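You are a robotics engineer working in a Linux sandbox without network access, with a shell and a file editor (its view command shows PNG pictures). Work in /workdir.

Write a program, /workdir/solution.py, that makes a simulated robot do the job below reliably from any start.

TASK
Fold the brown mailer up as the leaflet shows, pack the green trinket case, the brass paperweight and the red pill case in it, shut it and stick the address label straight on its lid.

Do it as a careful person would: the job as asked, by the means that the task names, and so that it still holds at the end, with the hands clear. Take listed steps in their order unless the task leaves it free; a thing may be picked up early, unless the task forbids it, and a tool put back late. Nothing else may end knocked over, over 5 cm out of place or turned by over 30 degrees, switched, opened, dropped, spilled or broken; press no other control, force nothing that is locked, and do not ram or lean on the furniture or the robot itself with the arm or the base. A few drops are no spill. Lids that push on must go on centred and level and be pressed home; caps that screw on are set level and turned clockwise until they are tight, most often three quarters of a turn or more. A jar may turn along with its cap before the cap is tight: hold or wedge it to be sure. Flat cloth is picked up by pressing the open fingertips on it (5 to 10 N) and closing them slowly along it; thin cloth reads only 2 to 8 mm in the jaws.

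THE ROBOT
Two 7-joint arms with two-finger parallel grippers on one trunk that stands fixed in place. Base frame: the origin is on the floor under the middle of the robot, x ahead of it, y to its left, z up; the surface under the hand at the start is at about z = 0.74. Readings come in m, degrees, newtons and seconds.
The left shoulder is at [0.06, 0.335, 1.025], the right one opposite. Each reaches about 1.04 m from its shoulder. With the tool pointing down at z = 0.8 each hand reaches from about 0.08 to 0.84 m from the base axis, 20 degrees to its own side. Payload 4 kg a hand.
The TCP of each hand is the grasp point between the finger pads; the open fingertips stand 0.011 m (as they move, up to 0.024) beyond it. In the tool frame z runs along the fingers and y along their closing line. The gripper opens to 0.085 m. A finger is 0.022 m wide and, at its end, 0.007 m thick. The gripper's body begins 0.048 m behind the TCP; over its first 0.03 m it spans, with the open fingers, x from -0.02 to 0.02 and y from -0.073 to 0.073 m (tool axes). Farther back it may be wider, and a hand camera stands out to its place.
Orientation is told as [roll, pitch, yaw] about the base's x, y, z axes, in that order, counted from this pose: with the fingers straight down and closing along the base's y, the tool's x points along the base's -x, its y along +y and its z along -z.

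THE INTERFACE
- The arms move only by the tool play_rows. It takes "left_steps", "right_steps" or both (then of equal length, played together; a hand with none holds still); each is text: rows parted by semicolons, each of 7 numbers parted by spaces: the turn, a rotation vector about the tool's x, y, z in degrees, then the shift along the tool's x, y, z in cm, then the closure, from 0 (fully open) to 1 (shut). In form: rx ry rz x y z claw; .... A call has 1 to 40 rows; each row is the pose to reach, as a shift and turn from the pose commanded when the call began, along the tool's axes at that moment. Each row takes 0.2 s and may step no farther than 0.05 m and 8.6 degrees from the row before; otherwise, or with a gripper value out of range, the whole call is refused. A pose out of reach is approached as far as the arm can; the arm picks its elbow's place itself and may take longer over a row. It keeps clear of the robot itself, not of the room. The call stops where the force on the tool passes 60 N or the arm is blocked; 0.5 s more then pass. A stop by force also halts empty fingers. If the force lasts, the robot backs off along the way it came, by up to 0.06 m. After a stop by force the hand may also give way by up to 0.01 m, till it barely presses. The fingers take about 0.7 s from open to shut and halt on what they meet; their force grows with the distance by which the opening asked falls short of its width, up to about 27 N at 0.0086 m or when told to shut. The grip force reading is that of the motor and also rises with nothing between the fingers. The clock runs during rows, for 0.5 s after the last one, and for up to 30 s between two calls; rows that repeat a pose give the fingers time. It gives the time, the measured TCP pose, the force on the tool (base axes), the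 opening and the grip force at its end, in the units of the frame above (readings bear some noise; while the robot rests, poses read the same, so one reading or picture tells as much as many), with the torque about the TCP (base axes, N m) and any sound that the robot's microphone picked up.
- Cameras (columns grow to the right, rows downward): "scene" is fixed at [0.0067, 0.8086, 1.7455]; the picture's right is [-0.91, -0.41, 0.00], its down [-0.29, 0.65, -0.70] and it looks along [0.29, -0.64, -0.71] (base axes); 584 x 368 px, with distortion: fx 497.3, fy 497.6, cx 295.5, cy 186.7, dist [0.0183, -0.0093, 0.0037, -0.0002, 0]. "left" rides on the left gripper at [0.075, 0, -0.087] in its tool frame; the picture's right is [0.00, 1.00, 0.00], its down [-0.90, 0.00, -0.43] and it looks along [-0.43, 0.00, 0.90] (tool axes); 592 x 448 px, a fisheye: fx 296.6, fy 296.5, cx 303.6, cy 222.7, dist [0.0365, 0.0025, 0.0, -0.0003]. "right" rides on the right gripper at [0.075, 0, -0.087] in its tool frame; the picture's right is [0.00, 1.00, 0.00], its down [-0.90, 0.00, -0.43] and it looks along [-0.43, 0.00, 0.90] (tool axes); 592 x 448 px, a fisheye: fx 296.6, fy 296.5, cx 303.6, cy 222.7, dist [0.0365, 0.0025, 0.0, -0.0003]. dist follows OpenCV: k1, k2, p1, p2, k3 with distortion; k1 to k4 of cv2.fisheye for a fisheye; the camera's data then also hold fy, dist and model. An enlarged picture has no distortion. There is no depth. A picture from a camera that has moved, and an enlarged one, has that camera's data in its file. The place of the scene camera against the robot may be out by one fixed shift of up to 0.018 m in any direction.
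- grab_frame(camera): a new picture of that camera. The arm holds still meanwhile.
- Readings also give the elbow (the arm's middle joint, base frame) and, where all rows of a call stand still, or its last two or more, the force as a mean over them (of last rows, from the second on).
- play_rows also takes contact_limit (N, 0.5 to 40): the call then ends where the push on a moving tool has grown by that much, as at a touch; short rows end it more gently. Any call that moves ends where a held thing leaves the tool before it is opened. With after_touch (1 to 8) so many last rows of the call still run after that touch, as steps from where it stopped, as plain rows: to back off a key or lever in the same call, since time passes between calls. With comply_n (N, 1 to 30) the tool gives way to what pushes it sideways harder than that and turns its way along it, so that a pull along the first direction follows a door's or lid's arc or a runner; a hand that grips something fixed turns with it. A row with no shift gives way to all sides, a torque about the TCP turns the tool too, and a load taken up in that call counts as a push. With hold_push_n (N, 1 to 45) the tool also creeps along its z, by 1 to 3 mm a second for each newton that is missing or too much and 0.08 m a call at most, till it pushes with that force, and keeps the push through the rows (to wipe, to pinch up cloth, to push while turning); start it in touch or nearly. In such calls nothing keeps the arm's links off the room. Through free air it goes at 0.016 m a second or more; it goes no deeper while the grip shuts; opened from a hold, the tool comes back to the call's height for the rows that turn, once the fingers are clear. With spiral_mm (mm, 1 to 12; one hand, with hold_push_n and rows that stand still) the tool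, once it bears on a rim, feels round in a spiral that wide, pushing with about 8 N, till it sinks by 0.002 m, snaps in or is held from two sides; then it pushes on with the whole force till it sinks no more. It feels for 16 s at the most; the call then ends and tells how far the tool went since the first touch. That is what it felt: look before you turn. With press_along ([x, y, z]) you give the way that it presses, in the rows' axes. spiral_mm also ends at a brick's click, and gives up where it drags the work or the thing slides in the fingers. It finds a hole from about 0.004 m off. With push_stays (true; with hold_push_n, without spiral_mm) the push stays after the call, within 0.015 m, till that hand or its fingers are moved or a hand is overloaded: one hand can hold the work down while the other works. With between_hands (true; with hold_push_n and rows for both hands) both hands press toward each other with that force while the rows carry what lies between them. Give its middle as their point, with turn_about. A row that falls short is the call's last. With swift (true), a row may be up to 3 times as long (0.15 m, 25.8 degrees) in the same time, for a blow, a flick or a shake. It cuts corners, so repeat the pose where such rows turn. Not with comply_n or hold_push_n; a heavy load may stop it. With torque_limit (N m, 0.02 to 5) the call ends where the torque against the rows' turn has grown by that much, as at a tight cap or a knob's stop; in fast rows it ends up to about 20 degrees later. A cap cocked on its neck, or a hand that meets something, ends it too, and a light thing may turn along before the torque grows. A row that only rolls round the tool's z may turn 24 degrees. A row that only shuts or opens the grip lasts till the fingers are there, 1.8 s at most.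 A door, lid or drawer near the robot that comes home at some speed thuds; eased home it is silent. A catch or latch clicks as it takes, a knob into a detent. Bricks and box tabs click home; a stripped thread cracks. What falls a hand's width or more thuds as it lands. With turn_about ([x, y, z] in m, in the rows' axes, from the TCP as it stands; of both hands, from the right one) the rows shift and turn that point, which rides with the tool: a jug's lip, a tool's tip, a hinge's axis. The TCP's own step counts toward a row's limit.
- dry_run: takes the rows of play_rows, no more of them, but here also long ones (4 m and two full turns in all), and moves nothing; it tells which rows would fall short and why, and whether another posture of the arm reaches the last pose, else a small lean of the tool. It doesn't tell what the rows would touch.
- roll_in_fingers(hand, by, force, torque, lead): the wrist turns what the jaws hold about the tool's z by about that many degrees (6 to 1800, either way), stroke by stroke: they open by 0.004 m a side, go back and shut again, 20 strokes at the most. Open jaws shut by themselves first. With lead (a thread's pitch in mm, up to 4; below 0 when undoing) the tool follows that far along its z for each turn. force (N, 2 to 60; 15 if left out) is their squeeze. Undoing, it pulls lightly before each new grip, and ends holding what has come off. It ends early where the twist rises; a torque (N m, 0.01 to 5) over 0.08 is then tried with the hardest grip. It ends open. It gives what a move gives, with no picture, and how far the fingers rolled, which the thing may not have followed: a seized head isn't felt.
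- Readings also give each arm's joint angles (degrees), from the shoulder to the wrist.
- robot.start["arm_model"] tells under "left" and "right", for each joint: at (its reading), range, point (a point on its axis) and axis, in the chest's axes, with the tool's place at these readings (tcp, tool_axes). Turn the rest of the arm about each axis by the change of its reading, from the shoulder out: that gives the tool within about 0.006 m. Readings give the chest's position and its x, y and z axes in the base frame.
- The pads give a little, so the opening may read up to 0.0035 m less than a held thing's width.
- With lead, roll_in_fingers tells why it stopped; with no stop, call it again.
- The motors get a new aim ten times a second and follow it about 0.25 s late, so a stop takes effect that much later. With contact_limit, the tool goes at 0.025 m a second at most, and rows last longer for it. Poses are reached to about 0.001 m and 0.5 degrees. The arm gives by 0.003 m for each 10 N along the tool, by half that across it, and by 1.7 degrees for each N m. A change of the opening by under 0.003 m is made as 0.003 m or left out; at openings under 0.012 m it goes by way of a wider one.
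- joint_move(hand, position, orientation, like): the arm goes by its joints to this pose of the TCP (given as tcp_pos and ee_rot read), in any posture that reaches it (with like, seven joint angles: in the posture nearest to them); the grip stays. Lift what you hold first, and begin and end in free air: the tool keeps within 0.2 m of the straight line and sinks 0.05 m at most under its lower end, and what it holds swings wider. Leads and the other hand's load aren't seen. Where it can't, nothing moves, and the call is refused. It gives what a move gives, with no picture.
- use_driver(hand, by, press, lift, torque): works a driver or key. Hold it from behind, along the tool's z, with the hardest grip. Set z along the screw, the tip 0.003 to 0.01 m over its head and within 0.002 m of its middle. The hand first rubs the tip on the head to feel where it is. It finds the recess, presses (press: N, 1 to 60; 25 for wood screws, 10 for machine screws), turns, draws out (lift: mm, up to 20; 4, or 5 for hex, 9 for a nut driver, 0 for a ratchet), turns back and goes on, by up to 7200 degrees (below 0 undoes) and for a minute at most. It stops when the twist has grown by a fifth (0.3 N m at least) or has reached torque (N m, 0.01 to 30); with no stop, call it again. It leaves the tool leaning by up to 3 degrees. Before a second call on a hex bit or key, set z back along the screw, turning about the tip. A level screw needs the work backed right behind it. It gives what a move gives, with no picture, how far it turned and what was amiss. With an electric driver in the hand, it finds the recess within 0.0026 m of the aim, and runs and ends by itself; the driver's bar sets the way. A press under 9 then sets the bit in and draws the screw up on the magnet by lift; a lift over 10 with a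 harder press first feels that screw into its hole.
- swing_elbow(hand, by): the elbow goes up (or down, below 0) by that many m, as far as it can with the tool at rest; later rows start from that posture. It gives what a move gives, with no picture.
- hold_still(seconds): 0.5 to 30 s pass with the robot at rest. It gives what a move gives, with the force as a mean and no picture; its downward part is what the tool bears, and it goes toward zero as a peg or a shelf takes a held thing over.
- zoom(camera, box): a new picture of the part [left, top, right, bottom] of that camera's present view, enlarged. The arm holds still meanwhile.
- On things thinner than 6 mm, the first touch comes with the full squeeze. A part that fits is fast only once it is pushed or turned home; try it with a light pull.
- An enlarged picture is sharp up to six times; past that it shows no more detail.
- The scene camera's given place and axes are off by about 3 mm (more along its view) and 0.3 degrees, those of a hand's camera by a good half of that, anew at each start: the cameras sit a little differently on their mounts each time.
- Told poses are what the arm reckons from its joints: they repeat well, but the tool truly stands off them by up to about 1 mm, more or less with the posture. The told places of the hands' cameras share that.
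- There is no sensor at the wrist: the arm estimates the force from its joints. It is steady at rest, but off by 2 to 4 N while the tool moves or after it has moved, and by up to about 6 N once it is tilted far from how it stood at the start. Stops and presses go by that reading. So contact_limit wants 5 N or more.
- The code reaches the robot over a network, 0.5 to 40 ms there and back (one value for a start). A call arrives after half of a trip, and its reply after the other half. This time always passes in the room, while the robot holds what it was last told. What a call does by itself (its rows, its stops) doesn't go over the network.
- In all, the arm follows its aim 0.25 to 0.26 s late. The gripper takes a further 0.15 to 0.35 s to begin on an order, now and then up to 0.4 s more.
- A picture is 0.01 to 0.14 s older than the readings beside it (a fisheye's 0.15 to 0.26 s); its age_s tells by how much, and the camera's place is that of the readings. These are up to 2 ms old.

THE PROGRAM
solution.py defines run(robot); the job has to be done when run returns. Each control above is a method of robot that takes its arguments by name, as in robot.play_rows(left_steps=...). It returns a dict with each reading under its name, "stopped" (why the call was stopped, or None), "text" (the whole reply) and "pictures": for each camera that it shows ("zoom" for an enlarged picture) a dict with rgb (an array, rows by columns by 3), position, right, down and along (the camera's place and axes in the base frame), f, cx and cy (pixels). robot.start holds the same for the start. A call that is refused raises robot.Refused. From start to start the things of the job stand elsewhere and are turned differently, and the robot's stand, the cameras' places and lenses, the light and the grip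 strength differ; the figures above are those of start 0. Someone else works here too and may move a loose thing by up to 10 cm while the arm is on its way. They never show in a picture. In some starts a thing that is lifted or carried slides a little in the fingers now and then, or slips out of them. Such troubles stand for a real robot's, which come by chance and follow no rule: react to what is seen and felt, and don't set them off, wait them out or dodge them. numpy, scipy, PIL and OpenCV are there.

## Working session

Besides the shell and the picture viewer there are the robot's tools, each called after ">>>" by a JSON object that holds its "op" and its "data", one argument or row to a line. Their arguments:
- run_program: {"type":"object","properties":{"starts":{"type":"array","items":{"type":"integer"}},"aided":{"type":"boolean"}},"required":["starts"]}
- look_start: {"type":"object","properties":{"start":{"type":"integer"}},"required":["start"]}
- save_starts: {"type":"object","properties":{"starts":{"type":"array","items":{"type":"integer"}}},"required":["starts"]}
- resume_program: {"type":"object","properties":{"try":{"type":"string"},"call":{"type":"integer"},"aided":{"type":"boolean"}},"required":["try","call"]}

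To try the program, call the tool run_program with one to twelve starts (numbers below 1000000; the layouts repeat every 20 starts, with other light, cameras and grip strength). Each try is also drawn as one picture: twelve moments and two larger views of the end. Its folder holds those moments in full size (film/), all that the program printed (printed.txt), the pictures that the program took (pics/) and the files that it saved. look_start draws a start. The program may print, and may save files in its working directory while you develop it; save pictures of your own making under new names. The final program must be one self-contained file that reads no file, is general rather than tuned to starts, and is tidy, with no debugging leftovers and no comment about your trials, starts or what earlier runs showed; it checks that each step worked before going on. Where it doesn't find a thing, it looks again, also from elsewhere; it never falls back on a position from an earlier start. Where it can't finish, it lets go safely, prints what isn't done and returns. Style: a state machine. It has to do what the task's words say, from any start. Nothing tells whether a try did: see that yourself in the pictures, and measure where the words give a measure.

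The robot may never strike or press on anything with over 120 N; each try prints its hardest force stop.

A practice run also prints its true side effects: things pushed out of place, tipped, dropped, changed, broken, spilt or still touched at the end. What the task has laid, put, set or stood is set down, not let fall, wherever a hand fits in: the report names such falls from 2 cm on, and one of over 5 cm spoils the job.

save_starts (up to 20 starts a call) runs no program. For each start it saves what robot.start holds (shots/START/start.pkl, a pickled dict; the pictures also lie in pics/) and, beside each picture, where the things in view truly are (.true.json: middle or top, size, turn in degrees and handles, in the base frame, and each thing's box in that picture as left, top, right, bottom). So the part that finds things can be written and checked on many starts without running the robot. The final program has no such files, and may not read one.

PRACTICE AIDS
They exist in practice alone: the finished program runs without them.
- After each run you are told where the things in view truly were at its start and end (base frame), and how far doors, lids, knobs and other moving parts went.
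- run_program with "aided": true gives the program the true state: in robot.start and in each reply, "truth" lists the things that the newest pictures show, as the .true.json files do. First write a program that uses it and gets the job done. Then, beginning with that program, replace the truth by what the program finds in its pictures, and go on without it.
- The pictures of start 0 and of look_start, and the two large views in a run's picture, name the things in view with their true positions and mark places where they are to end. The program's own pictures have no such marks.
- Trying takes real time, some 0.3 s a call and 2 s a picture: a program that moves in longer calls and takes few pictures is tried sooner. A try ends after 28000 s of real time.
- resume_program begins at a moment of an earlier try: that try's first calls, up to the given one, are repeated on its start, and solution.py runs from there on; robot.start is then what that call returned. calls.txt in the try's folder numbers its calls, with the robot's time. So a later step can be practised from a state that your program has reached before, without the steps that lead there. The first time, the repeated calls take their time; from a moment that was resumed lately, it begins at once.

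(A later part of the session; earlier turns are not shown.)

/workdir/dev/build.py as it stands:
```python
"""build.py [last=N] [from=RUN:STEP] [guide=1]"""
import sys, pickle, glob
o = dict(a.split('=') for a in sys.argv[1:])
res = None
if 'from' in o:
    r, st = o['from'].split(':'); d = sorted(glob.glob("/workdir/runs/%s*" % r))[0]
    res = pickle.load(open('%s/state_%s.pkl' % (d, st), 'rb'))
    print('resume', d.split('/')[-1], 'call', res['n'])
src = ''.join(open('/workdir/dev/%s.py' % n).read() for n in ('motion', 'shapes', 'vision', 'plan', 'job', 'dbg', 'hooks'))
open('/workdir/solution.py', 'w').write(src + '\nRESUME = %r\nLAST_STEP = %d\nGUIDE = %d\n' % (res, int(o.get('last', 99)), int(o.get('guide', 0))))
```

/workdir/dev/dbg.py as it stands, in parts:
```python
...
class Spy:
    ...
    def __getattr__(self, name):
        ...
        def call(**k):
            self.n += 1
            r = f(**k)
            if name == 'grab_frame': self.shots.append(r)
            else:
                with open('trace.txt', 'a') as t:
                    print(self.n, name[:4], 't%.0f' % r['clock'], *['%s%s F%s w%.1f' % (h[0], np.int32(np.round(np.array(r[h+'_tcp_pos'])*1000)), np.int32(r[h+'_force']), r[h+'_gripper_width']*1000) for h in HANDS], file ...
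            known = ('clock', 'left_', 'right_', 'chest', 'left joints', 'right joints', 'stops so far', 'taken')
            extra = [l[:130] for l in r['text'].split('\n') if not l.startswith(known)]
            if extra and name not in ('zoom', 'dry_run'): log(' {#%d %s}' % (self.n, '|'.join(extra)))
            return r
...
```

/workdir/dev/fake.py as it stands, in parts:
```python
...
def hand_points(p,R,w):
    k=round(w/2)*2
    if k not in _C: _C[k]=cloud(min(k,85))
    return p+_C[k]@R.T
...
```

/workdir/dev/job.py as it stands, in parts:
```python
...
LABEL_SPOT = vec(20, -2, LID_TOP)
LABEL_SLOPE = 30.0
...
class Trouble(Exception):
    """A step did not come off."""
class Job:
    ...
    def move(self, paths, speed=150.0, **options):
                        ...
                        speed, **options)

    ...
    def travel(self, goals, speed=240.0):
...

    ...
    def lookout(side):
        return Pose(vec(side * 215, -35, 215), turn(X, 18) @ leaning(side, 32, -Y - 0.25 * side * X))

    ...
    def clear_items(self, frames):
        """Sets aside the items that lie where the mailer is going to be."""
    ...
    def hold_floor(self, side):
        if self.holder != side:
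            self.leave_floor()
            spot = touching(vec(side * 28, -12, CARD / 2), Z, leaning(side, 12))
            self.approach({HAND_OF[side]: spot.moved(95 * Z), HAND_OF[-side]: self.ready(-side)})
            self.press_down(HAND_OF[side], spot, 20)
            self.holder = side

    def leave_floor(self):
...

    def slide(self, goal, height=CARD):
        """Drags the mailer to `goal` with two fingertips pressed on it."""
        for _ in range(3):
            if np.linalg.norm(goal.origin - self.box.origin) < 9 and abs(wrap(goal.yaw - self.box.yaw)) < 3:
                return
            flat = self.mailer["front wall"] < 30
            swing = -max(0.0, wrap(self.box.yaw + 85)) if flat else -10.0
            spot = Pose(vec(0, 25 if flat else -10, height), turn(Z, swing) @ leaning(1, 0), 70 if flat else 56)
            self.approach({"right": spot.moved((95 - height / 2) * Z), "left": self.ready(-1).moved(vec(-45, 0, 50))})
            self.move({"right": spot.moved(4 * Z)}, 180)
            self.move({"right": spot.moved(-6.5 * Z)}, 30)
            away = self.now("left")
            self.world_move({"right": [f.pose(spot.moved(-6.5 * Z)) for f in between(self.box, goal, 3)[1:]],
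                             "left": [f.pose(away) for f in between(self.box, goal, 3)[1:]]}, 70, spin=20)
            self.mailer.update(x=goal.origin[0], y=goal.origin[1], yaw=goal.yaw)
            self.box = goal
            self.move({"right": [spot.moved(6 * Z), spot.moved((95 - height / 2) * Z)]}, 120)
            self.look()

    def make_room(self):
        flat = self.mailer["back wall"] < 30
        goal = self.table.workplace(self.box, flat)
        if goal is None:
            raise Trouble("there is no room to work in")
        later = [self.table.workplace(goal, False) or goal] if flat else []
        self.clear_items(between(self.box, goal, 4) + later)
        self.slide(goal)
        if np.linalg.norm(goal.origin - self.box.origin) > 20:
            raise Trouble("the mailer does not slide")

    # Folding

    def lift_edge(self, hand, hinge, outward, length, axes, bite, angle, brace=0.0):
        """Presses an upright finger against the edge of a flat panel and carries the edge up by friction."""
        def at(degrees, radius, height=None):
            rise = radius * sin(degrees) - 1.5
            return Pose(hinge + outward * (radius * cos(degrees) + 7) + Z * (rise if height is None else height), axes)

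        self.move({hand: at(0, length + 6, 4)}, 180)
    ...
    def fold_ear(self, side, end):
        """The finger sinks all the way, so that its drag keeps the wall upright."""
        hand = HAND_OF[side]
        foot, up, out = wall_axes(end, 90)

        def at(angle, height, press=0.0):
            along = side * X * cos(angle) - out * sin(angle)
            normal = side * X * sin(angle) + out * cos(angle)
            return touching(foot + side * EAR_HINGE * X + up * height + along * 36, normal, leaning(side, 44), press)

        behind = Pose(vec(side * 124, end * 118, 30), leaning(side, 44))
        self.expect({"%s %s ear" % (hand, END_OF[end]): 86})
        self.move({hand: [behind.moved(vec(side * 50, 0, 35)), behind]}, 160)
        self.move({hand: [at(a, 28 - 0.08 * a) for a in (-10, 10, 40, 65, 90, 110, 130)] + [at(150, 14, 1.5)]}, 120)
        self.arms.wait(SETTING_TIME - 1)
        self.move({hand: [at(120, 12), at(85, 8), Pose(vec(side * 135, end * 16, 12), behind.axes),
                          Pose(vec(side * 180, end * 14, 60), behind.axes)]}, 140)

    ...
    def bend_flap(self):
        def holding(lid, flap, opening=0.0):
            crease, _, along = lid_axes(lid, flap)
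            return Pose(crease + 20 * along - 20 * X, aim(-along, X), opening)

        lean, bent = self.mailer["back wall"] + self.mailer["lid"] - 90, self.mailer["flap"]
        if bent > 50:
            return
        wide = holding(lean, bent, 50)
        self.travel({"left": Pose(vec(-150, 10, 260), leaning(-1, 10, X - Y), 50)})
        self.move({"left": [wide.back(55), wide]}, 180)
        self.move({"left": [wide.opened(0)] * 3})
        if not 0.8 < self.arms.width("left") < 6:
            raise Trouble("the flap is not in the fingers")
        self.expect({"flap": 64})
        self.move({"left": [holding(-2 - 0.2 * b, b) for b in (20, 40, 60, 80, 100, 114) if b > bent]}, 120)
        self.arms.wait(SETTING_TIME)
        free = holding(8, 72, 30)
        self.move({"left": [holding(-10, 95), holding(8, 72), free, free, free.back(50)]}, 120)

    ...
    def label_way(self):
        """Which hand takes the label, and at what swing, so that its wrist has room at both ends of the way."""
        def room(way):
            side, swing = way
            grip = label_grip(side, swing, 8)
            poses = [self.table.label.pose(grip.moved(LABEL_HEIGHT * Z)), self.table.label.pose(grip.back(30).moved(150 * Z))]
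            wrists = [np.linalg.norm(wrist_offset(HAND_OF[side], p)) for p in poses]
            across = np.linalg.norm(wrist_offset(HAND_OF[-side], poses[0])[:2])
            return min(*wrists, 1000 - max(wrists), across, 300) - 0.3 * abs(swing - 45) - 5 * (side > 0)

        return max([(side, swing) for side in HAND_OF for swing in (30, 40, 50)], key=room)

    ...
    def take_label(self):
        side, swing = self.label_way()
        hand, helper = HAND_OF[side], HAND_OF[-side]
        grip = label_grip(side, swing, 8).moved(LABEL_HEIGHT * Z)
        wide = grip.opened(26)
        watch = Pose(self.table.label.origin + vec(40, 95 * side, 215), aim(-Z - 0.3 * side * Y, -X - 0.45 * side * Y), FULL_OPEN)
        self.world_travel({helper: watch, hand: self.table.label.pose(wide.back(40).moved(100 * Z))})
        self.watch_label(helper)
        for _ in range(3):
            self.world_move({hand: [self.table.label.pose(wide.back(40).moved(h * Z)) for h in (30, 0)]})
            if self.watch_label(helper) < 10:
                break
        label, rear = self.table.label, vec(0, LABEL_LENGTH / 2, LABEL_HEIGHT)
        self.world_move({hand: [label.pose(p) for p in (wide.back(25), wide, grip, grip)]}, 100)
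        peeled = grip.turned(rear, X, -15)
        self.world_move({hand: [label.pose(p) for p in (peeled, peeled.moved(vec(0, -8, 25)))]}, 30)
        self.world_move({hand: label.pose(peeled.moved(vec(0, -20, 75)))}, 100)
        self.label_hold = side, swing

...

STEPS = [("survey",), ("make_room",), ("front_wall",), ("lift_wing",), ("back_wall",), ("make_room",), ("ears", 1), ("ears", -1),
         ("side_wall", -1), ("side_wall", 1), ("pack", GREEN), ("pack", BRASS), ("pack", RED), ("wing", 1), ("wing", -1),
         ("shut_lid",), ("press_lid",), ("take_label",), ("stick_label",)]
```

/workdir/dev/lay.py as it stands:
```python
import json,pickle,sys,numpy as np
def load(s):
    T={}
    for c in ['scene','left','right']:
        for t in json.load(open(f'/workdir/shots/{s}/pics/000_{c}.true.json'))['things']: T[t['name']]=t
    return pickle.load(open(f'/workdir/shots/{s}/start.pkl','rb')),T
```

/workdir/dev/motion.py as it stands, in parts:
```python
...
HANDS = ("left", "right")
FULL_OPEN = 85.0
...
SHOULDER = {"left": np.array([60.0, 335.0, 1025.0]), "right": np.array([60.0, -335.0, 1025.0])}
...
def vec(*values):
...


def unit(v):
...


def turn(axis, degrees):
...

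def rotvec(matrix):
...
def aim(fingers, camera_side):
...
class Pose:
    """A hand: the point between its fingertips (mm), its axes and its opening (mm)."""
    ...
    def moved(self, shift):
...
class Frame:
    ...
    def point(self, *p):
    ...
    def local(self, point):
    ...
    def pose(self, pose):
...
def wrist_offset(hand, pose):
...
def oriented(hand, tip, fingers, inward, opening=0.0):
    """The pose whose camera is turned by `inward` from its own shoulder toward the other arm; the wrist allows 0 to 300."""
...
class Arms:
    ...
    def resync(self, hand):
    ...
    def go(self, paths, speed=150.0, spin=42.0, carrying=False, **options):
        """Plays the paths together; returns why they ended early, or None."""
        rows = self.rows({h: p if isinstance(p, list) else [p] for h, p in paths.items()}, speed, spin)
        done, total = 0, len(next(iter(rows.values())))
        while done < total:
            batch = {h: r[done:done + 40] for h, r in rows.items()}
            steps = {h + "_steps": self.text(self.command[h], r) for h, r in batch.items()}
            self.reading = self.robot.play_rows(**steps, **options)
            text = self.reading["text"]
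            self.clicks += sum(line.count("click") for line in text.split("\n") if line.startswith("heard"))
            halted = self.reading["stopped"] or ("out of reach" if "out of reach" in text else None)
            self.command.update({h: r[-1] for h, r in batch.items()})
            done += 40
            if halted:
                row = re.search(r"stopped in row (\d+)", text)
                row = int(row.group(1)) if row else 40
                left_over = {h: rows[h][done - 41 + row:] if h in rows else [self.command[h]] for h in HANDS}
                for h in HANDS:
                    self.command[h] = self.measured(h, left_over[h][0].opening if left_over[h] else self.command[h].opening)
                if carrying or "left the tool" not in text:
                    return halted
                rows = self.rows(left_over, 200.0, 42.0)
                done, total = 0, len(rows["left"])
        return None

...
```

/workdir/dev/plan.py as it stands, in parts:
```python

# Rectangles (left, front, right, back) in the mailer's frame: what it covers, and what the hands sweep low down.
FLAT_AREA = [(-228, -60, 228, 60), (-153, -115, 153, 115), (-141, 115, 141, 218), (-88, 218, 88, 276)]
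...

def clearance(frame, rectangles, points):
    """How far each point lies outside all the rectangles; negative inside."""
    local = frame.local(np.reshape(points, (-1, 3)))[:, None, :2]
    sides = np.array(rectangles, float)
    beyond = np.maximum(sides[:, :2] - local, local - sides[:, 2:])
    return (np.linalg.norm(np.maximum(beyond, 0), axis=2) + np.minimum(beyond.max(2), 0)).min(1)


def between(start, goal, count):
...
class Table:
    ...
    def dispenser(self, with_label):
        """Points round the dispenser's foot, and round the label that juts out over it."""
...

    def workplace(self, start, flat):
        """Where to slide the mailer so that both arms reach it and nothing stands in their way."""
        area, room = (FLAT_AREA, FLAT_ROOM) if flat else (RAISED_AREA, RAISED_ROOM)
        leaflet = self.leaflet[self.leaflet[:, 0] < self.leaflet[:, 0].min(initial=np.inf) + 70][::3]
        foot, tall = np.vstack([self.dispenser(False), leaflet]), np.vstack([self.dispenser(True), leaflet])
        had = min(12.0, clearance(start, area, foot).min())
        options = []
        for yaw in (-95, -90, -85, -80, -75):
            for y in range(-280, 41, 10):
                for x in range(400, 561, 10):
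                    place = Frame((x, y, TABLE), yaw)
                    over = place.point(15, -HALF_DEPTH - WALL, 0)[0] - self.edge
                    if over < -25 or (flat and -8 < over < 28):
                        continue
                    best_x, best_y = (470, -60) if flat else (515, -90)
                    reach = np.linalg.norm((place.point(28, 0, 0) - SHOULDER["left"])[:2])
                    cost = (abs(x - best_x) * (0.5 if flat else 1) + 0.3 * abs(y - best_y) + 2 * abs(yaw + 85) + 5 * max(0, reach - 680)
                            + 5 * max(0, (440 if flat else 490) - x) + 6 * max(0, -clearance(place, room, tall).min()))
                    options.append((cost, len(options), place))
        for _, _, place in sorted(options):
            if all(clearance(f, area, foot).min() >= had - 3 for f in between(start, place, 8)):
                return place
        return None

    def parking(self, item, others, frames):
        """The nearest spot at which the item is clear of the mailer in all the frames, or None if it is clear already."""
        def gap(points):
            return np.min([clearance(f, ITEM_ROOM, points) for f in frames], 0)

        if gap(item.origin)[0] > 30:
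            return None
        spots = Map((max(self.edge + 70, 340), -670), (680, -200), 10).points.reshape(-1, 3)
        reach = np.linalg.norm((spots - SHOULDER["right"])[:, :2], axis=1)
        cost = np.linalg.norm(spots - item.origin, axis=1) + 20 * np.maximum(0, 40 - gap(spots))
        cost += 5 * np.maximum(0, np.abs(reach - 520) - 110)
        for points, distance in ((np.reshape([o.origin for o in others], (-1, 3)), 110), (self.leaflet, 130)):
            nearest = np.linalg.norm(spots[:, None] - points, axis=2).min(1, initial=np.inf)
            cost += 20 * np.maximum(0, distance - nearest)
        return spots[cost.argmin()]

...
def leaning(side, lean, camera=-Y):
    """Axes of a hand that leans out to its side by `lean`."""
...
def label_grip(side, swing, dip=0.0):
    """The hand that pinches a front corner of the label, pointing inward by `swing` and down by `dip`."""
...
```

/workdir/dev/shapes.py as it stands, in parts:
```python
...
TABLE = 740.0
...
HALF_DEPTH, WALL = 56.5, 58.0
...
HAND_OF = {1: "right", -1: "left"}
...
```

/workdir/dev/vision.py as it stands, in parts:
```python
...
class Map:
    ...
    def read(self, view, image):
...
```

```bash
cd /workdir; ls runs | tr '\n' ' '; cat runs/*/log.txt runs/*/printed.txt 2>/dev/null | grep -iE "reach|short|stopped|heard" | sed -E 's/^.*(out of reach|stopped|heard|short)/\1/' | sed -E 's/[-0-9.]+/N/g' | cut -c1-250 | sort | uniq -c | sort -rn | head -20; grep -rh "out of reach" runs/*/log.txt | head -3 | cut -c1-400
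```

```text
002_start3 003_start3 004_start15 005_start15 006_start1 006_start15 006_start6 007_start1 007_start15 007_start6 008_start1 008_start15 009_start1 009_start15 009_start6 010_start1 010_start15 010_start3 011_start15 011_start3 012_start17 013_start17 014_start17 015_start17 016_start17 017_start17 018_start17 019_start17 020_start17 021_start17 022_start17 022_start37 022_start57 023_start17 024_start17 025_start17 026_start17 027_start17 028_start17 029_start17 030_start17 031_start0 031_start10 031_start11 031_start12 031_start13 031_start2 031_start3 031_start4 031_start5 031_start7 031_start8 031_start9       6 short by N m and N degrees; no clear posture reaches the last pose from here; it does with the tool turned by [N, N, N] degrees about the base axes)
      4 stopped in row N (right hand): the held thing left the tool; the commanded pose is now the measured one']
      4 stopped in row N (left hand): the force on the tool passed its limit at N N (the readings are from after the stop); the commanded pose is now the measured one']
      4 stopped in row N (left hand): the force on the tool passed its limit at N N (the readings are from after the stop); the commanded pose is now the measured one
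      4 out of reach, approached as far as the arm can: row N (row N: joint N, N at its']  |N,N,N yN tN
      3 short by N m and N degrees)']
      2 stopped in row N (left hand): the held thing left the tool; the commanded pose is now the measured one']
      2 out of reach, approached as far as the arm can: row N (row N: joint N at its en'] BW=N LID=N |N,N,N yN tN
      2 heard: click, click']
      2 camNY tiltN camNY every row is in reach
      2 camNY tiltN camNX every row is in reach
      2 camNX tiltN camNY every row is in reach
      2 camNX tiltN camNX every row is in reach
      2 cam+X tiltN camNY every row is in reach
      2 cam+X tiltN camNX every row is in reach
      1 stopped', 'text', 'taken', 'truth', 'pictures'])
      1 stopped', 'text', 'clock', 'left_tcp_pos', 'left_ee_rot', 'left_force', 'left_moment', 'left_gripper_width', 'left_gripper_force', 'left_joint angles', 'left_elbow', 'right_tcp_pos', 'right_ee_rot', 'right_force', 'right_moment', 'right_gripper_width
      1 stopped in row N (right hand): the force on the tool passed its limit at N N (the readings are from after the stop); the commanded pose is now the measured one']
      1 stopped in row N (right hand): the force on the tool passed its limit at N N (the readings are from after the stop); the commanded pose is now the measured one
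      1 stopped in row N (right hand): the force on the tool passed its limit at N N (the readin'] rO=N rT=N |N,N,N yN tN
l10 t=7 R[229.6 0. 36.8] e[0.5 0. 19.3] F[-0.8 -0.1 0.8] ['right hand out of reach, approached as far as the arm can: row 2 (row 2: joint 6, 7 at its']  |406,-52,741 y-90 t0
l24 t=8 R[227.7 -2.1 40.9] e[10.6 -2.1 0.5] F[-1.6 0. 1.3] ['right hand out of reach, approached as far as the arm can: row 2 (row 2: joint 6, 7 at its']  |406,-52,741 y-90 t0
plunge t=9 R[226.2 -3.4 34.9] e[27.8 -3.4 15.4] F[0.1 -0. 2.7] ['right hand out of reach, approached as far as the arm can: row 2 (row 2: joint 6, 7 at its']  |406,-52,741 y-90 t0
```

```bash
cd /workdir; python3 dev/fake.py 1 >/dev/null; cat > dev/sweep.py <<'E'
exec(open('/workdir/dev/vt.py').read())
from fake import hand_points
tr,bx=pickle.load(open('/tmp/fk/trace1.pkl','rb'))
for name,tags in (('A',('2front','3lift','4back')),('B',('6ears','7ears','8side')),('C',('9side','10side')),('D',('wing','shut','press'))):
    P=[]
    for (tag,cmd,q),b in zip(tr,bx):
        if any(t in tag for t in tags) and not (name=='D' and 'lift' in tag):
            for h in HANDS:
                p,Rm,w=cmd[h]; P.append(Frame(*b).local(hand_points(p*1000,Rm,w)))
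    P=np.vstack(P)
    for top in (24,92):
        Q=P[P[:,2]<top]; print(name,'z<%d'%top,end=': ')
        for v in range(-240,300,30):
            S=Q[(Q[:,1]>=v)&(Q[:,1]<v+30)]
            if len(S): print('v%d[%.0f,%.0f]'%(v,S[:,0].min(),S[:,0].max()),end=' ')
        print()
    print('  max v',P[:,1].max(),P[P[:,1].argmax()])
E
python3 dev/sweep.py
```

```text
A z<24: v-150[4,47] v-120[4,47] v-60[-194,42] v-30[-194,49] v0[-156,1] v30[-28,18] v60[-28,18] v150[-70,221] v180[-70,221] 
A z<92: v-210[-2,32] v-180[-5,74] v-150[-28,98] v-120[-242,117] v-90[-229,230] v-60[-248,243] v-30[-248,273] v0[-236,317] v30[-199,521] v60[-84,520] v90[-84,519] v120[-112,270] v150[-112,283] v180[-112,283] v210[-81,274] v240[185,267] v270[185,227] 
  max v 283.0769516509082 [271.4 283.1 151.5]
B z<24: v-150[-117,-81] v-120[-117,-81] v-90[-143,143] v-60[-201,201] v-30[-249,201] v0[-303,201] v30[-303,201] v60[-143,143] 
B z<92: v-240[-206,206] v-210[-211,211] v-180[-220,220] v-150[-285,285] v-120[-286,286] v-90[-357,287] v-60[-342,291] v-30[-357,291] v0[-333,291] v30[-344,291] v60[-307,253] v90[-285,285] v120[-285,285] v150[-219,219] 
  max v 176.00029393688513 [-263.3  176.   142.9]
C z<24: v-150[81,117] v-120[81,117] v-30[-46,249] v0[75,303] v30[82,303] 
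C z<92: v-180[53,145] v-150[52,146] v-120[-66,145] v-90[-66,357] v-60[-92,342] v-30[-109,357] v0[-109,333] v30[-65,344] v60[260,307] 
  max v 79.9987078313515 [313.7  80.   93.9]
D z<24: 
D z<92: v-180[-40,-0] v-150[-54,-0] v-120[-76,-0] v-90[-134,134] v-60[-156,234] v-30[-151,221] v0[-31,234] 
  max v 153.00124983986123 [-227.6  153.   148.1]
```

```bash
cd /workdir; python3 - <<'E'
p='dev/plan.py'; s=open(p).read()
a=s.index('# Rectangles'); b=s.index('def clearance')
s=s[:a]+'''# Rectangles (left, front, right, back) in the mailer's frame. For each stage of the folding: what the card covers,
# what card and hands sweep below the height of the dispenser, and the place that suits both arms best.
STAGES = {
    "flat": ([(-228, -60, 228, 60), (-153, -115, 153, 115), (-141, 115, 141, 218), (-88, 218, 88, 276)],
             [(-250, -120, 250, 70), (-165, 60, 165, 230), (-100, 200, 285, 285)], (470, -60)),
    "left side": ([(-228, -60, 228, 60), (-153, -115, 153, 115)], [(-355, -95, 300, 85), (-290, -240, 290, 175)], (515, -90)),
    "right side": ([(-110, -62, 228, 62)], [(-165, -180, 360, 175)], (520, -70))}
ITEM_ROOM = [(-260, -150, 250, 125), (100, -15, 305, 60), (-150, 100, 225, 280)]


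'''+s[b:]
a=s.index('    def workplace'); b=s.index('    def parking')
s=s[:a]+'''    def workplace(self, start, stage):
        """Where to slide the mailer so that both arms reach it and nothing stands in their way."""
        area, room, (best_x, best_y) = STAGES[stage]
        leaflet = self.leaflet[self.leaflet[:, 0] < self.leaflet[:, 0].min(initial=np.inf) + 70][::3]
        foot, tall = np.vstack([self.dispenser(False), leaflet]), np.vstack([self.dispenser(True), leaflet])
        had = min(12.0, clearance(start, area, foot).min())

        def cost(place):
            x, y = place.origin[:2]
            over = place.point(15, -HALF_DEPTH - WALL, 0)[0] - self.edge
            if over < -25 or (stage == "flat" and -8 < over < 28):
                return np.inf
            reach = np.linalg.norm((place.point(28, 0, 0) - SHOULDER["left"])[:2])
            return (0.5 * abs(x - best_x) + 5 * max(0, best_x - 25 - x) + 0.3 * abs(y - best_y) + 5 * max(0, reach - 690)
                    + (max(0, best_y - 35 - y) if stage == "right side" else 0) + abs(place.yaw + 87) ** 2 / 3
                    + 6 * max(0, -clearance(place, room, tall).min()) + (0 if place is start else 20))

        places = [Frame((x, y, TABLE), yaw) for yaw in (-94, -87, -80) for y in range(-280, 41, 10) for x in range(400, 561, 10)]
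        for place in sorted([start] + places, key=cost):
            if cost(place) < np.inf and all(clearance(f, area, foot).min() >= had - 3 for f in between(start, place, 8)):
                return place
        return None

'''+s[b:]
s=s.replace("if gap(item.origin)[0] > 30:","if gap(item.origin)[0] > 42:").replace("20 * np.maximum(0, 40 - gap(spots))","20 * np.maximum(0, 55 - gap(spots))")
open(p,'w').write(s)

p='dev/job.py'; s=open(p).read()
a=s.index('    def make_room'); b=s.index('    # Folding')
s=s[:a]+'''    def make_room(self, stage):
        places = [self.box]
        for later in list(STAGES)[list(STAGES).index(stage):]:
            places.append(self.table.workplace(places[-1], later))
            if places[-1] is None:
                raise Trouble("there is no room to work in")
        self.clear_items(between(self.box, places[1], 4) + places[2:])
        self.slide(places[1])
        if np.linalg.norm(places[1].origin - self.box.origin) > 20:
            raise Trouble("the mailer does not slide")

'''+s[b:]
s=s.replace('''STEPS = [("survey",), ("make_room",), ("front_wall",), ("lift_wing",), ("back_wall",), ("make_room",), ("ears", 1), ("ears", -1),
         ("side_wall", -1), ("side_wall", 1),''','''STEPS = [("survey",), ("make_room", "flat"), ("front_wall",), ("lift_wing",), ("back_wall",), ("make_room", "left side"),
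         ("ears", 1), ("ears", -1), ("side_wall", -1), ("make_room", "right side"), ("side_wall", 1),
        ''')
s=s.replace('''            flat = self.mailer["front wall"] < 30
''','''            self.leave_floor()
            flat = self.mailer["front wall"] < 30
''')
s=s.replace("return Pose(crease + 20 * along - 20 * X, aim(-along, X), opening)","return Pose(crease + 20 * along - 20 * X, aim(0.35 * X - along, X), opening)")
s=s.replace('''self.travel({"left": Pose(vec(-150, 10, 260), leaning(-1, 10, X - Y), 50)})''','''self.travel({"left": Pose(vec(-150, 10, 260), leaning(-1, 20, X - Y), 50)})''')
s=s.replace('''            wrists = [np.linalg.norm(wrist_offset(HAND_OF[side], p)) for p in poses]
''','''            poses.append(self.box.pose(label_grip(side, swing).turned(0 * X, X, -LABEL_SLOPE).moved(LABEL_SPOT + 20 * Z)))
            wrists = [np.linalg.norm(wrist_offset(HAND_OF[side], p)) for p in poses]
''')
s=s.replace("for swing in (30, 40, 50)]","for swing in (30, 40, 50, 60)]")
s=s.replace('''        watch = Pose(self.table.label.origin + vec(40, 95 * side, 215), aim(-Z - 0.3 * side * Y, -X - 0.45 * side * Y), FULL_OPEN)
''','''        home = (SHOULDER[helper] - self.table.label.origin) * (1, 1, 0)
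        distance = np.linalg.norm(home)
        spot = self.table.label.origin + unit(home) * np.clip(distance - 450, -60, max(40, distance - 790)) + 235 * Z
        watch = oriented(helper, spot, -Z - unit(home) * np.clip((distance - 450) / 600, -0.1, 0.5), 25, FULL_OPEN)
''')
s=s.replace("self.move({hand: [behind.moved(vec(side * 50, 0, 35)), behind]}, 160)","self.move({hand: [Pose(behind.tip + vec(side * 50, 0, 35), leaning(side, 40, -Y - 0.3 * side * X)), behind]}, 160)")
s=s.replace("turn(X, 18) @ leaning(side, 32, -Y - 0.25 * side * X))","turn(X, 18) @ leaning(side, 32, -Y - 0.45 * side * X))")
open(p,'w').write(s)

p='dev/motion.py'; s=open(p).read()
old=s[s.index('            halted = self.reading["stopped"] or'):s.index('            if halted:')]
s=s.replace(old,'''            halted = self.reading["stopped"]
            self.command.update({h: r[-1] for h, r in batch.items()})
            done += 40
            for h in batch:
                if h + " hand out of reach" in text and not halted:
                    goal = self.command[h]
                    self.resync(h)
                    turned = np.linalg.norm(rotvec(goal.axes @ self.command[h].axes.T))
                    if max(np.linalg.norm(goal.tip - self.command[h].tip), 2 * turned) > 6 + speed / 10:
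                        return "out of reach"
''')
open(p,'w').write(s)
p='dev/dbg.py'; s=open(p).read()
s=s.replace("F%s w%.1f' % (h[0], np.int32(np.round(np.array(r[h+'_tcp_pos'])*1000)), np.int32(r[h+'_force']), r[h+'_gripper_width']*1000)","F%s w%.1f q%s' % (h[0], np.int32(np.round(np.array(r[h+'_tcp_pos'])*1000)), np.int32(r[h+'_force']), r[h+'_gripper_width']*1000, ','.join('%.0f' % a for a in r[h+'_joint angles']))")
open(p,'w').write(s)
E
cat > dev/F <<'E'
#!/bin/bash
cd /workdir; (python3 dev/fake.py 0 1 2 3 4 5 6 7 8 9 > /tmp/f1.txt 2>&1 &  python3 dev/fake.py 10 11 12 13 14 15 16 17 18 19 > /tmp/f2.txt 2>&1; wait); cat /tmp/f1.txt /tmp/f2.txt | sed 's/2front_.hh=8. //' | cut -c1-300
E
chmod +x dev/F; python3 dev/build.py; dev/F
```

```text
0 t=460 (460,-70,-87) (510,-90,-87) (510,-90,-87) 14wing[j:l7=2] 15wing[j:l7=3]
1 t=458 (470,-60,-87) (510,-90,-87) (510,-90,-87) 14wing[j:l7=2] 15wing[j:l7=3]
2 t=462 (460,-60,-87) (510,-90,-87) (510,-90,-87) 1make_r[j:l7=0] 14wing[j:l7=2] 15wing[j:l7=3] 18take_l[j:l7=4]
3 t=469 (450,-210,-94) (510,-120,-87) (520,-70,-87) 1make_r[j:l7=1] 14wing[j:l7=2] 15wing[j:l7=3]
4 t=462 (470,-60,-87) (510,-90,-87) (510,-90,-87) 14wing[j:l7=2] 15wing[j:l7=3]
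5 t=462 (480,-60,-87) (520,-110,-87) (520,-110,-87) 14wing[j:l7=2] 15wing[j:l7=2]
6 t=468 (450,-50,-87) (500,-160,-87) (520,-70,-87) 14wing[j:l7=2] 15wing[j:l7=3]
7 t=468 (480,-60,-87) (500,-140,-87) (520,-70,-87) 14wing[j:l7=2] 15wing[j:l7=3]
8 t=464 (460,-60,-87) (510,-90,-87) (510,-90,-87) 15wing[j:l7=3]
9 t=457 (480,-60,-87) (510,-90,-87) (510,-90,-87) 14wing[j:l7=2] 15wing[j:l7=3]
10 t=470 (470,-60,-87) (490,-170,-87) (520,-70,-87) 14wing[j:l7=2] 15wing[j:l7=3]
11 t=464 (480,-110,-87) (480,-180,-80) (520,-110,-87) 6ears[j:r7=1] 14wing[j:l7=2] 15wing[j:l7=2]
12 t=467 (480,-60,-87) (510,-150,-87) (520,-70,-87) 6ears[j:r7=4] 14wing[j:l7=2] 15wing[j:l7=3]
13 t=458 (480,-60,-87) (510,-90,-87) (510,-90,-87) 14wing[j:l7=2] 15wing[j:l7=3]
14 t=459 (480,-60,-87) (510,-90,-87) (510,-90,-87) 14wing[j:l7=2] 15wing[j:l7=3]
15 t=468 (470,-60,-87) (510,-140,-87) (520,-70,-87) 14wing[j:l7=2] 15wing[j:l7=3]
16 t=466 (470,-60,-87) (510,-160,-87) (520,-70,-87) 6ears[j:r7=3] 14wing[j:l7=2] 15wing[j:l7=3]
17 t=464 (470,-60,-87) (510,-160,-87) (520,-70,-87) 14wing[j:l7=2] 15wing[j:l7=3]
18 t=459 (480,-60,-87) (510,-90,-87) (510,-90,-87) 14wing[j:l7=2] 15wing[j:l7=3]
19 t=469 (460,-70,-94) (490,-170,-80) (520,-70,-87) 6ears[j:r7=1] 14wing[j:l7=2] 15wing[j:l7=3]
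```

```bash
cd /workdir; python3 dev/build.py guide=1
```

```text
(no output)
```

>>> {"op": "run_program", "data": {
  "starts": [0,3,8,11],
  "aided": true
}}

```text
start 0: the program ran to its end; ended at 236 s after 163 calls; force stops 0; side effects: none; picture: runs/032_start0/film.png
truly, at the start (base frame, m): brown mailer middle [0.448, -0.01, 0.741], turned -55.0 degrees; green trinket case middle [0.625, -0.235, 0.748], turned 74.0 degrees; brown mailer inside top [0.452, -0.008, 0.743], turned -55.0 degrees; brass paperweight middle [0.458, -0.35, 0.748], turned -109.0 degrees; red pill case middle [0.338, -0.247, 0.749], turned 55.0 degrees; address label middle [0.493, 0.333, 0.815], turned -107.0 degrees; brown mailer right front ear middle [0.451, -0.161, 0.741], turned to -0.0 degrees (shut 90.0, open 0.0); brown mailer right inner wall middle [0.561, -0.171, 0.741], turned to 0.0 degrees (shut 90.0, open 0.0); brown mailer right wall top middle [0.543, -0.145, 0.741], turned to 0.0 degrees (shut 90.0, open 0.0); brown mailer right outer wall middle [0.524, -0.119, 0.741], turned to -0.0 degrees (shut 90.0, open 0.0); brown mailer left back ear middle [0.446, 0.141, 0.741], turned to 0.0 degrees (shut 90.0, open 0.0); brown mailer left outer wall middle [0.372, 0.099, 0.741], turned to -0.0 degrees (shut 90.0, open 0.0); brown mailer left wall top middle [0.354, 0.125, 0.741], turned to 0.0 degrees (shut 90.0, open 0.0); brown mailer left lid wing middle [0.523, 0.18, 0.741], turned to 0.0 degrees (shut 90.0, open 0.0); brown mailer left inner wall middle [0.336, 0.151, 0.741], turned to 0.0 degrees (shut 90.0, open 0.0); brown mailer right back ear middle [0.589, -0.064, 0.741], turned to 0.0 degrees (shut 90.0, open 0.0)
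truly, at the end (base frame, m): brown mailer middle [0.473, -0.064, 0.742], turned -59.0 degrees; green trinket case middle [0.669, -0.389, 0.748], turned 60.0 degrees; brown mailer inside top [0.476, -0.062, 0.743], turned -59.0 degrees; brass paperweight middle [0.46, -0.421, 0.748], turned -122.0 degrees; red pill case middle [0.419, -0.529, 0.749], turned 8.0 degrees; address label middle [0.493, 0.333, 0.815], turned -107.0 degrees; brown mailer left front ear middle [0.351, 0.001, 0.77], turned to -39.7 degrees (shut 90.0, open 0.0); brown mailer left outer wall middle [0.404, 0.049, 0.742], turned to 0.2 degrees (shut 90.0, open 0.0); brown mailer right lid wing middle [0.676, -0.071, 0.751], turned to 26.2 degrees (shut 90.0, open 0.0); brown mailer left wall top middle [0.388, 0.077, 0.742], turned to -0.1 degrees (shut 90.0, open 0.0); brown mailer right back ear middle [0.609, -0.128, 0.742], turned to 0.1 degrees (shut 90.0, open 0.0); brown mailer left inner wall middle [0.371, 0.104, 0.742], turned to -0.0 degrees (shut 90.0, open 0.0); brown mailer front wall middle [0.426, -0.093, 0.77], turned to 92.9 degrees (shut 90.0, open 0.0); brown mailer left back ear middle [0.481, 0.086, 0.742], turned to 0.1 degrees (shut 90.0, open 0.0); brown mailer right inner wall middle [0.574, -0.233, 0.742], turned to -0.0 degrees (shut 90.0, open 0.0); brown mailer right wall top middle [0.558, -0.205, 0.742], turned to -0.0 degrees (shut 90.0, open 0.0)
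truly, parts that move: brown mailer right front ear turns from 90 (shut) to 0 (open) degrees: -0 at the start, -72.5 to -0 on the way, -39.7 at the end; brown mailer right inner wall turns from 90 (shut) to 0 (open) degrees: 0 at the start, 0 to 0 on the way, -0 at the end; brown mailer right wall top turns from 90 (shut) to 0 (open) degrees: 0 at the start, 0 to 0 on the way, -0 at the end; brown mailer right outer wall turns from 90 (shut) to 0 (open) degrees: -0 at the start, -0 to 0.3 on the way, 0.1 at the end; brown mailer left back ear turns from 90 (shut) to 0 (open) degrees: 0 at the start, 0 to 0.1 on the way, 0.1 at the end; brown mailer left outer wall turns from 90 (shut) to 0 (open) degrees: -0 at the start, -0 to 0.8 on the way, 0.2 at the end; brown mailer left wall top turns from 90 (shut) to 0 (open) degrees: 0 at the start, -0.1 to 0 on the way, -0.1 at the end; brown mailer left lid wing turns from 90 (shut) to 0 (open) degrees: 0 at the start, 0 to 0.1 on the way, 0.1 at the end

start 3: the program ran to its end; ended at 670 s after 445 calls; force stops 0; side effects: none; picture: runs/032_start3/film.png
truly, at the start (base frame, m): brown mailer middle [0.332, 0.047, 0.741], turned -92.0 degrees; green trinket case middle [0.315, -0.329, 0.748], turned -136.0 degrees; brown mailer inside top [0.336, 0.047, 0.743], turned -92.0 degrees; brass paperweight middle [0.491, -0.197, 0.748], turned -27.0 degrees; red pill case middle [0.426, -0.308, 0.749], turned 145.0 degrees; address label middle [0.465, 0.299, 0.815], turned -53.0 degrees; brown mailer lid middle [0.502, 0.04, 0.741], turned to -0.0 degrees (shut 90.0, open 0.0); brown mailer tuck flap middle [0.582, 0.036, 0.741], turned to -0.0 degrees (shut 90.0, open 0.0); brown mailer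 left lid wing middle [0.507, 0.153, 0.741], turned to 0.0 degrees (shut 90.0, open 0.0); brown mailer back wall middle [0.418, 0.043, 0.741], turned to -0.0 degrees (shut 90.0, open 0.0); brown mailer left back ear middle [0.422, 0.168, 0.741], turned to 0.0 degrees (shut 90.0, open 0.0); brown mailer right lid wing middle [0.498, -0.073, 0.741], turned to 0.0 degrees (shut 90.0, open 0.0); mailer leaflet middle [0.811, 0.137, 0.873], turned -97.0 degrees; brown mailer right back ear middle [0.411, -0.081, 0.741], turned to 0.0 degrees (shut 90.0, open 0.0); brown mailer left outer wall middle [0.338, 0.18, 0.741], turned to -0.0 degrees (shut 90.0, open 0.0); label dispenser middle [0.524, 0.344, 0.782], turned -53.0 degrees
truly, at the end (base frame, m): brown mailer middle [0.529, -0.082, 0.741], turned -89.0 degrees; green trinket case middle [0.531, -0.046, 0.751], turned -94.0 degrees; brown mailer inside top [0.533, -0.082, 0.743], turned -89.0 degrees; brass paperweight middle [0.557, -0.122, 0.751], turned -18.0 degrees; red pill case middle [0.518, -0.092, 0.752], turned 168.0 degrees; address label middle [0.465, 0.299, 0.815], turned -53.0 degrees; brown mailer tuck flap middle [0.558, -0.081, 0.92], turned to 63.1 degrees (shut 90.0, open 0.0); brown mailer left lid wing middle [0.56, 0.007, 0.855], turned to 100.2 degrees (shut 90.0, open 0.0); brown mailer right lid wing middle [0.563, -0.17, 0.855], turned to 100.4 degrees (shut 90.0, open 0.0); brown mailer lid middle [0.583, -0.081, 0.854], turned to 1.3 degrees (shut 90.0, open 0.0); brown mailer right wall top middle [0.531, -0.182, 0.799], turned to 90.8 degrees (shut 90.0, open 0.0); brown mailer left wall top middle [0.527, 0.018, 0.8], turned to 88.0 degrees (shut 90.0, open 0.0); brown mailer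 right outer wall middle [0.531, -0.186, 0.771], turned to 89.5 degrees (shut 90.0, open 0.0); brown mailer right inner wall middle [0.531, -0.178, 0.771], turned to 88.5 degrees (shut 90.0, open 0.0); brown mailer front wall middle [0.472, -0.083, 0.77], turned to 89.6 degrees (shut 90.0, open 0.0); brown mailer left front ear middle [0.495, 0.018, 0.769], turned to 89.5 degrees (shut 90.0, open 0.0)
truly, parts that move: brown mailer lid turns from 90 (shut) to 0 (open) degrees: -0 at the start, -14.3 to 10.5 on the way, 1.3 at the end; brown mailer tuck flap turns from 90 (shut) to 0 (open) degrees: -0 at the start, -0 to 109.1 on the way, 63.1 at the end; brown mailer left lid wing turns from 90 (shut) to 0 (open) degrees: 0 at the start, 0 to 172 on the way, 100.2 at the end; brown mailer back wall turns from 90 (shut) to 0 (open) degrees: -0 at the start, -0 to 151.6 on the way, 90.7 at the end; brown mailer left back ear turns from 90 (shut) to 0 (open) degrees: 0 at the start, -41.9 to 148.4 on the way, 89.5 at the end; brown mailer right lid wing turns from 90 (shut) to 0 (open) degrees: 0 at the start, -27 to 172 on the way, 100.4 at the end; brown mailer right back ear turns from 90 (shut) to 0 (open) degrees: 0 at the start, -41.9 to 150.2 on the way, 89.5 at the end; brown mailer left outer wall turns from 90 (shut) to 0 (open) degrees: -0 at the start, -0.1 to 90.5 on the way, 89.5 at the end

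start 8: the program ran to its end; ended at 187 s after 134 calls; force stops 1, the hardest at 60 N; side effects: order box is still touched; order box back is still touched; picture: runs/032_start8/film.png
truly, at the start (base frame, m): brown mailer middle [0.413, 0.182, 0.741], turned -90.0 degrees; green trinket case middle [0.634, -0.057, 0.748], turned 89.0 degrees; brown mailer inside top [0.417, 0.182, 0.743], turned -90.0 degrees; brass paperweight middle [0.473, -0.144, 0.748], turned -174.0 degrees; red pill case middle [0.368, -0.26, 0.749], turned -77.0 degrees; address label middle [0.483, 0.411, 0.815], turned -97.0 degrees; brown mailer right inner wall middle [0.415, -0.015, 0.741], turned to 0.0 degrees (shut 90.0, open 0.0); brown mailer right back ear middle [0.499, 0.057, 0.741], turned to 0.0 degrees (shut 90.0, open 0.0); brown mailer right wall top middle [0.415, 0.017, 0.741], turned to 0.0 degrees (shut 90.0, open 0.0); brown mailer right lid wing middle [0.585, 0.07, 0.741], turned to 0.0 degrees (shut 90.0, open 0.0); brown mailer right outer wall middle [0.414, 0.049, 0.741], turned to -0.0 degrees (shut 90.0, open 0.0); label dispenser middle [0.557, 0.401, 0.782], turned -97.0 degrees; brown mailer left outer wall middle [0.412, 0.314, 0.741], turned to -0.0 degrees (shut 90.0, open 0.0); brown mailer left wall top middle [0.412, 0.347, 0.741], turned to 0.0 degrees (shut 90.0, open 0.0); brown mailer left inner wall middle [0.412, 0.378, 0.741], turned to 0.0 degrees (shut 90.0, open 0.0); brown mailer left back ear middle [0.497, 0.307, 0.741], turned to 0.0 degrees (shut 90.0, open 0.0)
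truly, at the end (base frame, m): brown mailer middle [0.473, -0.029, 0.741], turned -84.0 degrees; green trinket case middle [0.57, -0.47, 0.748], turned 51.0 degrees; brown mailer inside top [0.477, -0.029, 0.743], turned -84.0 degrees; brass paperweight middle [0.651, -0.39, 0.748], turned 157.0 degrees; red pill case middle [0.461, -0.421, 0.749], turned -101.0 degrees; address label middle [0.483, 0.411, 0.815], turned -97.0 degrees; brown mailer back wall middle [0.558, -0.02, 0.741], turned to 0.0 degrees (shut 90.0, open 0.0); brown mailer front wall middle [0.389, -0.038, 0.748], turned to 13.6 degrees (shut 90.0, open 0.0); brown mailer lid middle [0.641, -0.011, 0.742], turned to -0.0 degrees (shut 90.0, open 0.0); brown mailer right back ear middle [0.57, -0.144, 0.742], turned to 0.6 degrees (shut 90.0, open 0.0); brown mailer left back ear middle [0.543, 0.104, 0.742], turned to 0.5 degrees (shut 90.0, open 0.0); brown mailer right outer wall middle [0.487, -0.161, 0.742], turned to 0.3 degrees (shut 90.0, open 0.0); brown mailer left outer wall middle [0.458, 0.103, 0.742], turned to 0.3 degrees (shut 90.0, open 0.0); brown mailer right front ear middle [0.403, -0.162, 0.748], turned to 0.3 degrees (shut 90.0, open 0.0); brown mailer right lid wing middle [0.654, -0.123, 0.742], turned to 0.3 degrees (shut 90.0, open 0.0); brown mailer left lid wing middle [0.63, 0.102, 0.742], turned to 0.3 degrees (shut 90.0, open 0.0)
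truly, parts that move: brown mailer right inner wall turns from 90 (shut) to 0 (open) degrees: 0 at the start, 0 to 0 on the way, 0 at the end; brown mailer right back ear turns from 90 (shut) to 0 (open) degrees: 0 at the start, 0 to 0.7 on the way, 0.6 at the end; brown mailer right wall top turns from 90 (shut) to 0 (open) degrees: 0 at the start, 0 to 0.3 on the way, 0.2 at the end; brown mailer right lid wing turns from 90 (shut) to 0 (open) degrees: 0 at the start, 0 to 0.3 on the way, 0.3 at the end; brown mailer right outer wall turns from 90 (shut) to 0 (open) degrees: -0 at the start, -0 to 0.5 on the way, 0.3 at the end; brown mailer left outer wall turns from 90 (shut) to 0 (open) degrees: -0 at the start, -0 to 0.4 on the way, 0.3 at the end; brown mailer left wall top turns from 90 (shut) to 0 (open) degrees: 0 at the start, 0 to 0 on the way, -0 at the end; brown mailer left inner wall turns from 90 (shut) to 0 (open) degrees: 0 at the start, 0 to 0 on the way, 0 at the end

start 11: the program ran to its end; ended at 628 s after 421 calls; force stops 0; side effects: none; picture: runs/032_start11/film.png
truly, at the start (base frame, m): brown mailer middle [0.536, -0.157, 0.741], turned -85.0 degrees; green trinket case middle [0.54, -0.479, 0.748], turned -130.0 degrees; brown mailer inside top [0.54, -0.157, 0.743], turned -85.0 degrees; brass paperweight middle [0.651, -0.48, 0.748], turned -11.0 degrees; red pill case middle [0.409, -0.388, 0.749], turned -131.0 degrees; address label middle [0.652, 0.113, 0.815], turned -88.0 degrees; brown mailer left outer wall middle [0.526, -0.025, 0.741], turned to -0.0 degrees (shut 90.0, open 0.0); brown mailer left wall top middle [0.523, 0.007, 0.741], turned to 0.0 degrees (shut 90.0, open 0.0);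 brown mailer left back ear middle [0.61, -0.026, 0.741], turned to 0.0 degrees (shut 90.0, open 0.0); brown mailer left inner wall middle [0.52, 0.039, 0.741], turned to 0.0 degrees (shut 90.0, open 0.0); brown mailer left front ear middle [0.442, -0.039, 0.741], turned to -0.0 degrees (shut 90.0, open 0.0); brown mailer back wall middle [0.622, -0.15, 0.741], turned to -0.0 degrees (shut 90.0, open 0.0); brown mailer right inner wall middle [0.552, -0.353, 0.741], turned to 0.0 degrees (shut 90.0, open 0.0); brown mailer left lid wing middle [0.697, -0.03, 0.741], turned to 0.0 degrees (shut 90.0, open 0.0); brown mailer front wall middle [0.451, -0.164, 0.741], turned to 0.0 degrees (shut 90.0, open 0.0); brown mailer right front ear middle [0.462, -0.288, 0.741], turned to -0.0 degrees (shut 90.0, open 0.0)
truly, at the end (base frame, m): brown mailer middle [0.527, -0.121, 0.741], turned -88.0 degrees; green trinket case middle [0.522, -0.072, 0.751], turned -91.0 degrees; brown mailer inside top [0.531, -0.121, 0.743], turned -88.0 degrees; brass paperweight middle [0.559, -0.145, 0.751], turned 39.0 degrees; red pill case middle [0.516, -0.132, 0.752], turned -91.0 degrees; address label middle [0.652, 0.113, 0.815], turned -88.0 degrees; brown mailer tuck flap middle [0.556, -0.12, 0.92], turned to 63.3 degrees (shut 90.0, open 0.0); brown mailer left lid wing middle [0.557, -0.032, 0.855], turned to 100.7 degrees (shut 90.0, open 0.0); brown mailer lid middle [0.581, -0.119, 0.854], turned to 1.3 degrees (shut 90.0, open 0.0); brown mailer right lid wing middle [0.563, -0.208, 0.855], turned to 100.5 degrees (shut 90.0, open 0.0); brown mailer left wall top middle [0.524, -0.021, 0.8], turned to 88.1 degrees (shut 90.0, open 0.0); brown mailer right wall top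 middle [0.53, -0.221, 0.8], turned to 90.3 degrees (shut 90.0, open 0.0); brown mailer front wall middle [0.47, -0.123, 0.77], turned to 89.6 degrees (shut 90.0, open 0.0); brown mailer left inner wall middle [0.524, -0.025, 0.771], turned to 91.2 degrees (shut 90.0, open 0.0); brown mailer left front ear middle [0.492, -0.022, 0.769], turned to 89.5 degrees (shut 90.0, open 0.0); brown mailer right outer wall middle [0.531, -0.224, 0.771], turned to 89.5 degrees (shut 90.0, open 0.0)
truly, parts that move: brown mailer left outer wall turns from 90 (shut) to 0 (open) degrees: -0 at the start, -0.1 to 90.5 on the way, 89.5 at the end; brown mailer left wall top turns from 90 (shut) to 0 (open) degrees: 0 at the start, 0 to 91.8 on the way, 88.1 at the end; brown mailer left back ear turns from 90 (shut) to 0 (open) degrees: 0 at the start, -39.6 to 150 on the way, 89.5 at the end; brown mailer left inner wall turns from 90 (shut) to 0 (open) degrees: 0 at the start, 0 to 126.6 on the way, 91.2 at the end; brown mailer left front ear turns from 90 (shut) to 0 (open) degrees: -0 at the start, -74.5 to 151.5 on the way, 89.5 at the end; brown mailer back wall turns from 90 (shut) to 0 (open) degrees: -0 at the start, -0 to 151.1 on the way, 90.7 at the end; brown mailer right inner wall turns from 90 (shut) to 0 (open) degrees: 0 at the start, 0 to 125.7 on the way, 89 at the end; brown mailer left lid wing turns from 90 (shut) to 0 (open) degrees: 0 at the start, 0 to 172 on the way, 100.7 at the end
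```

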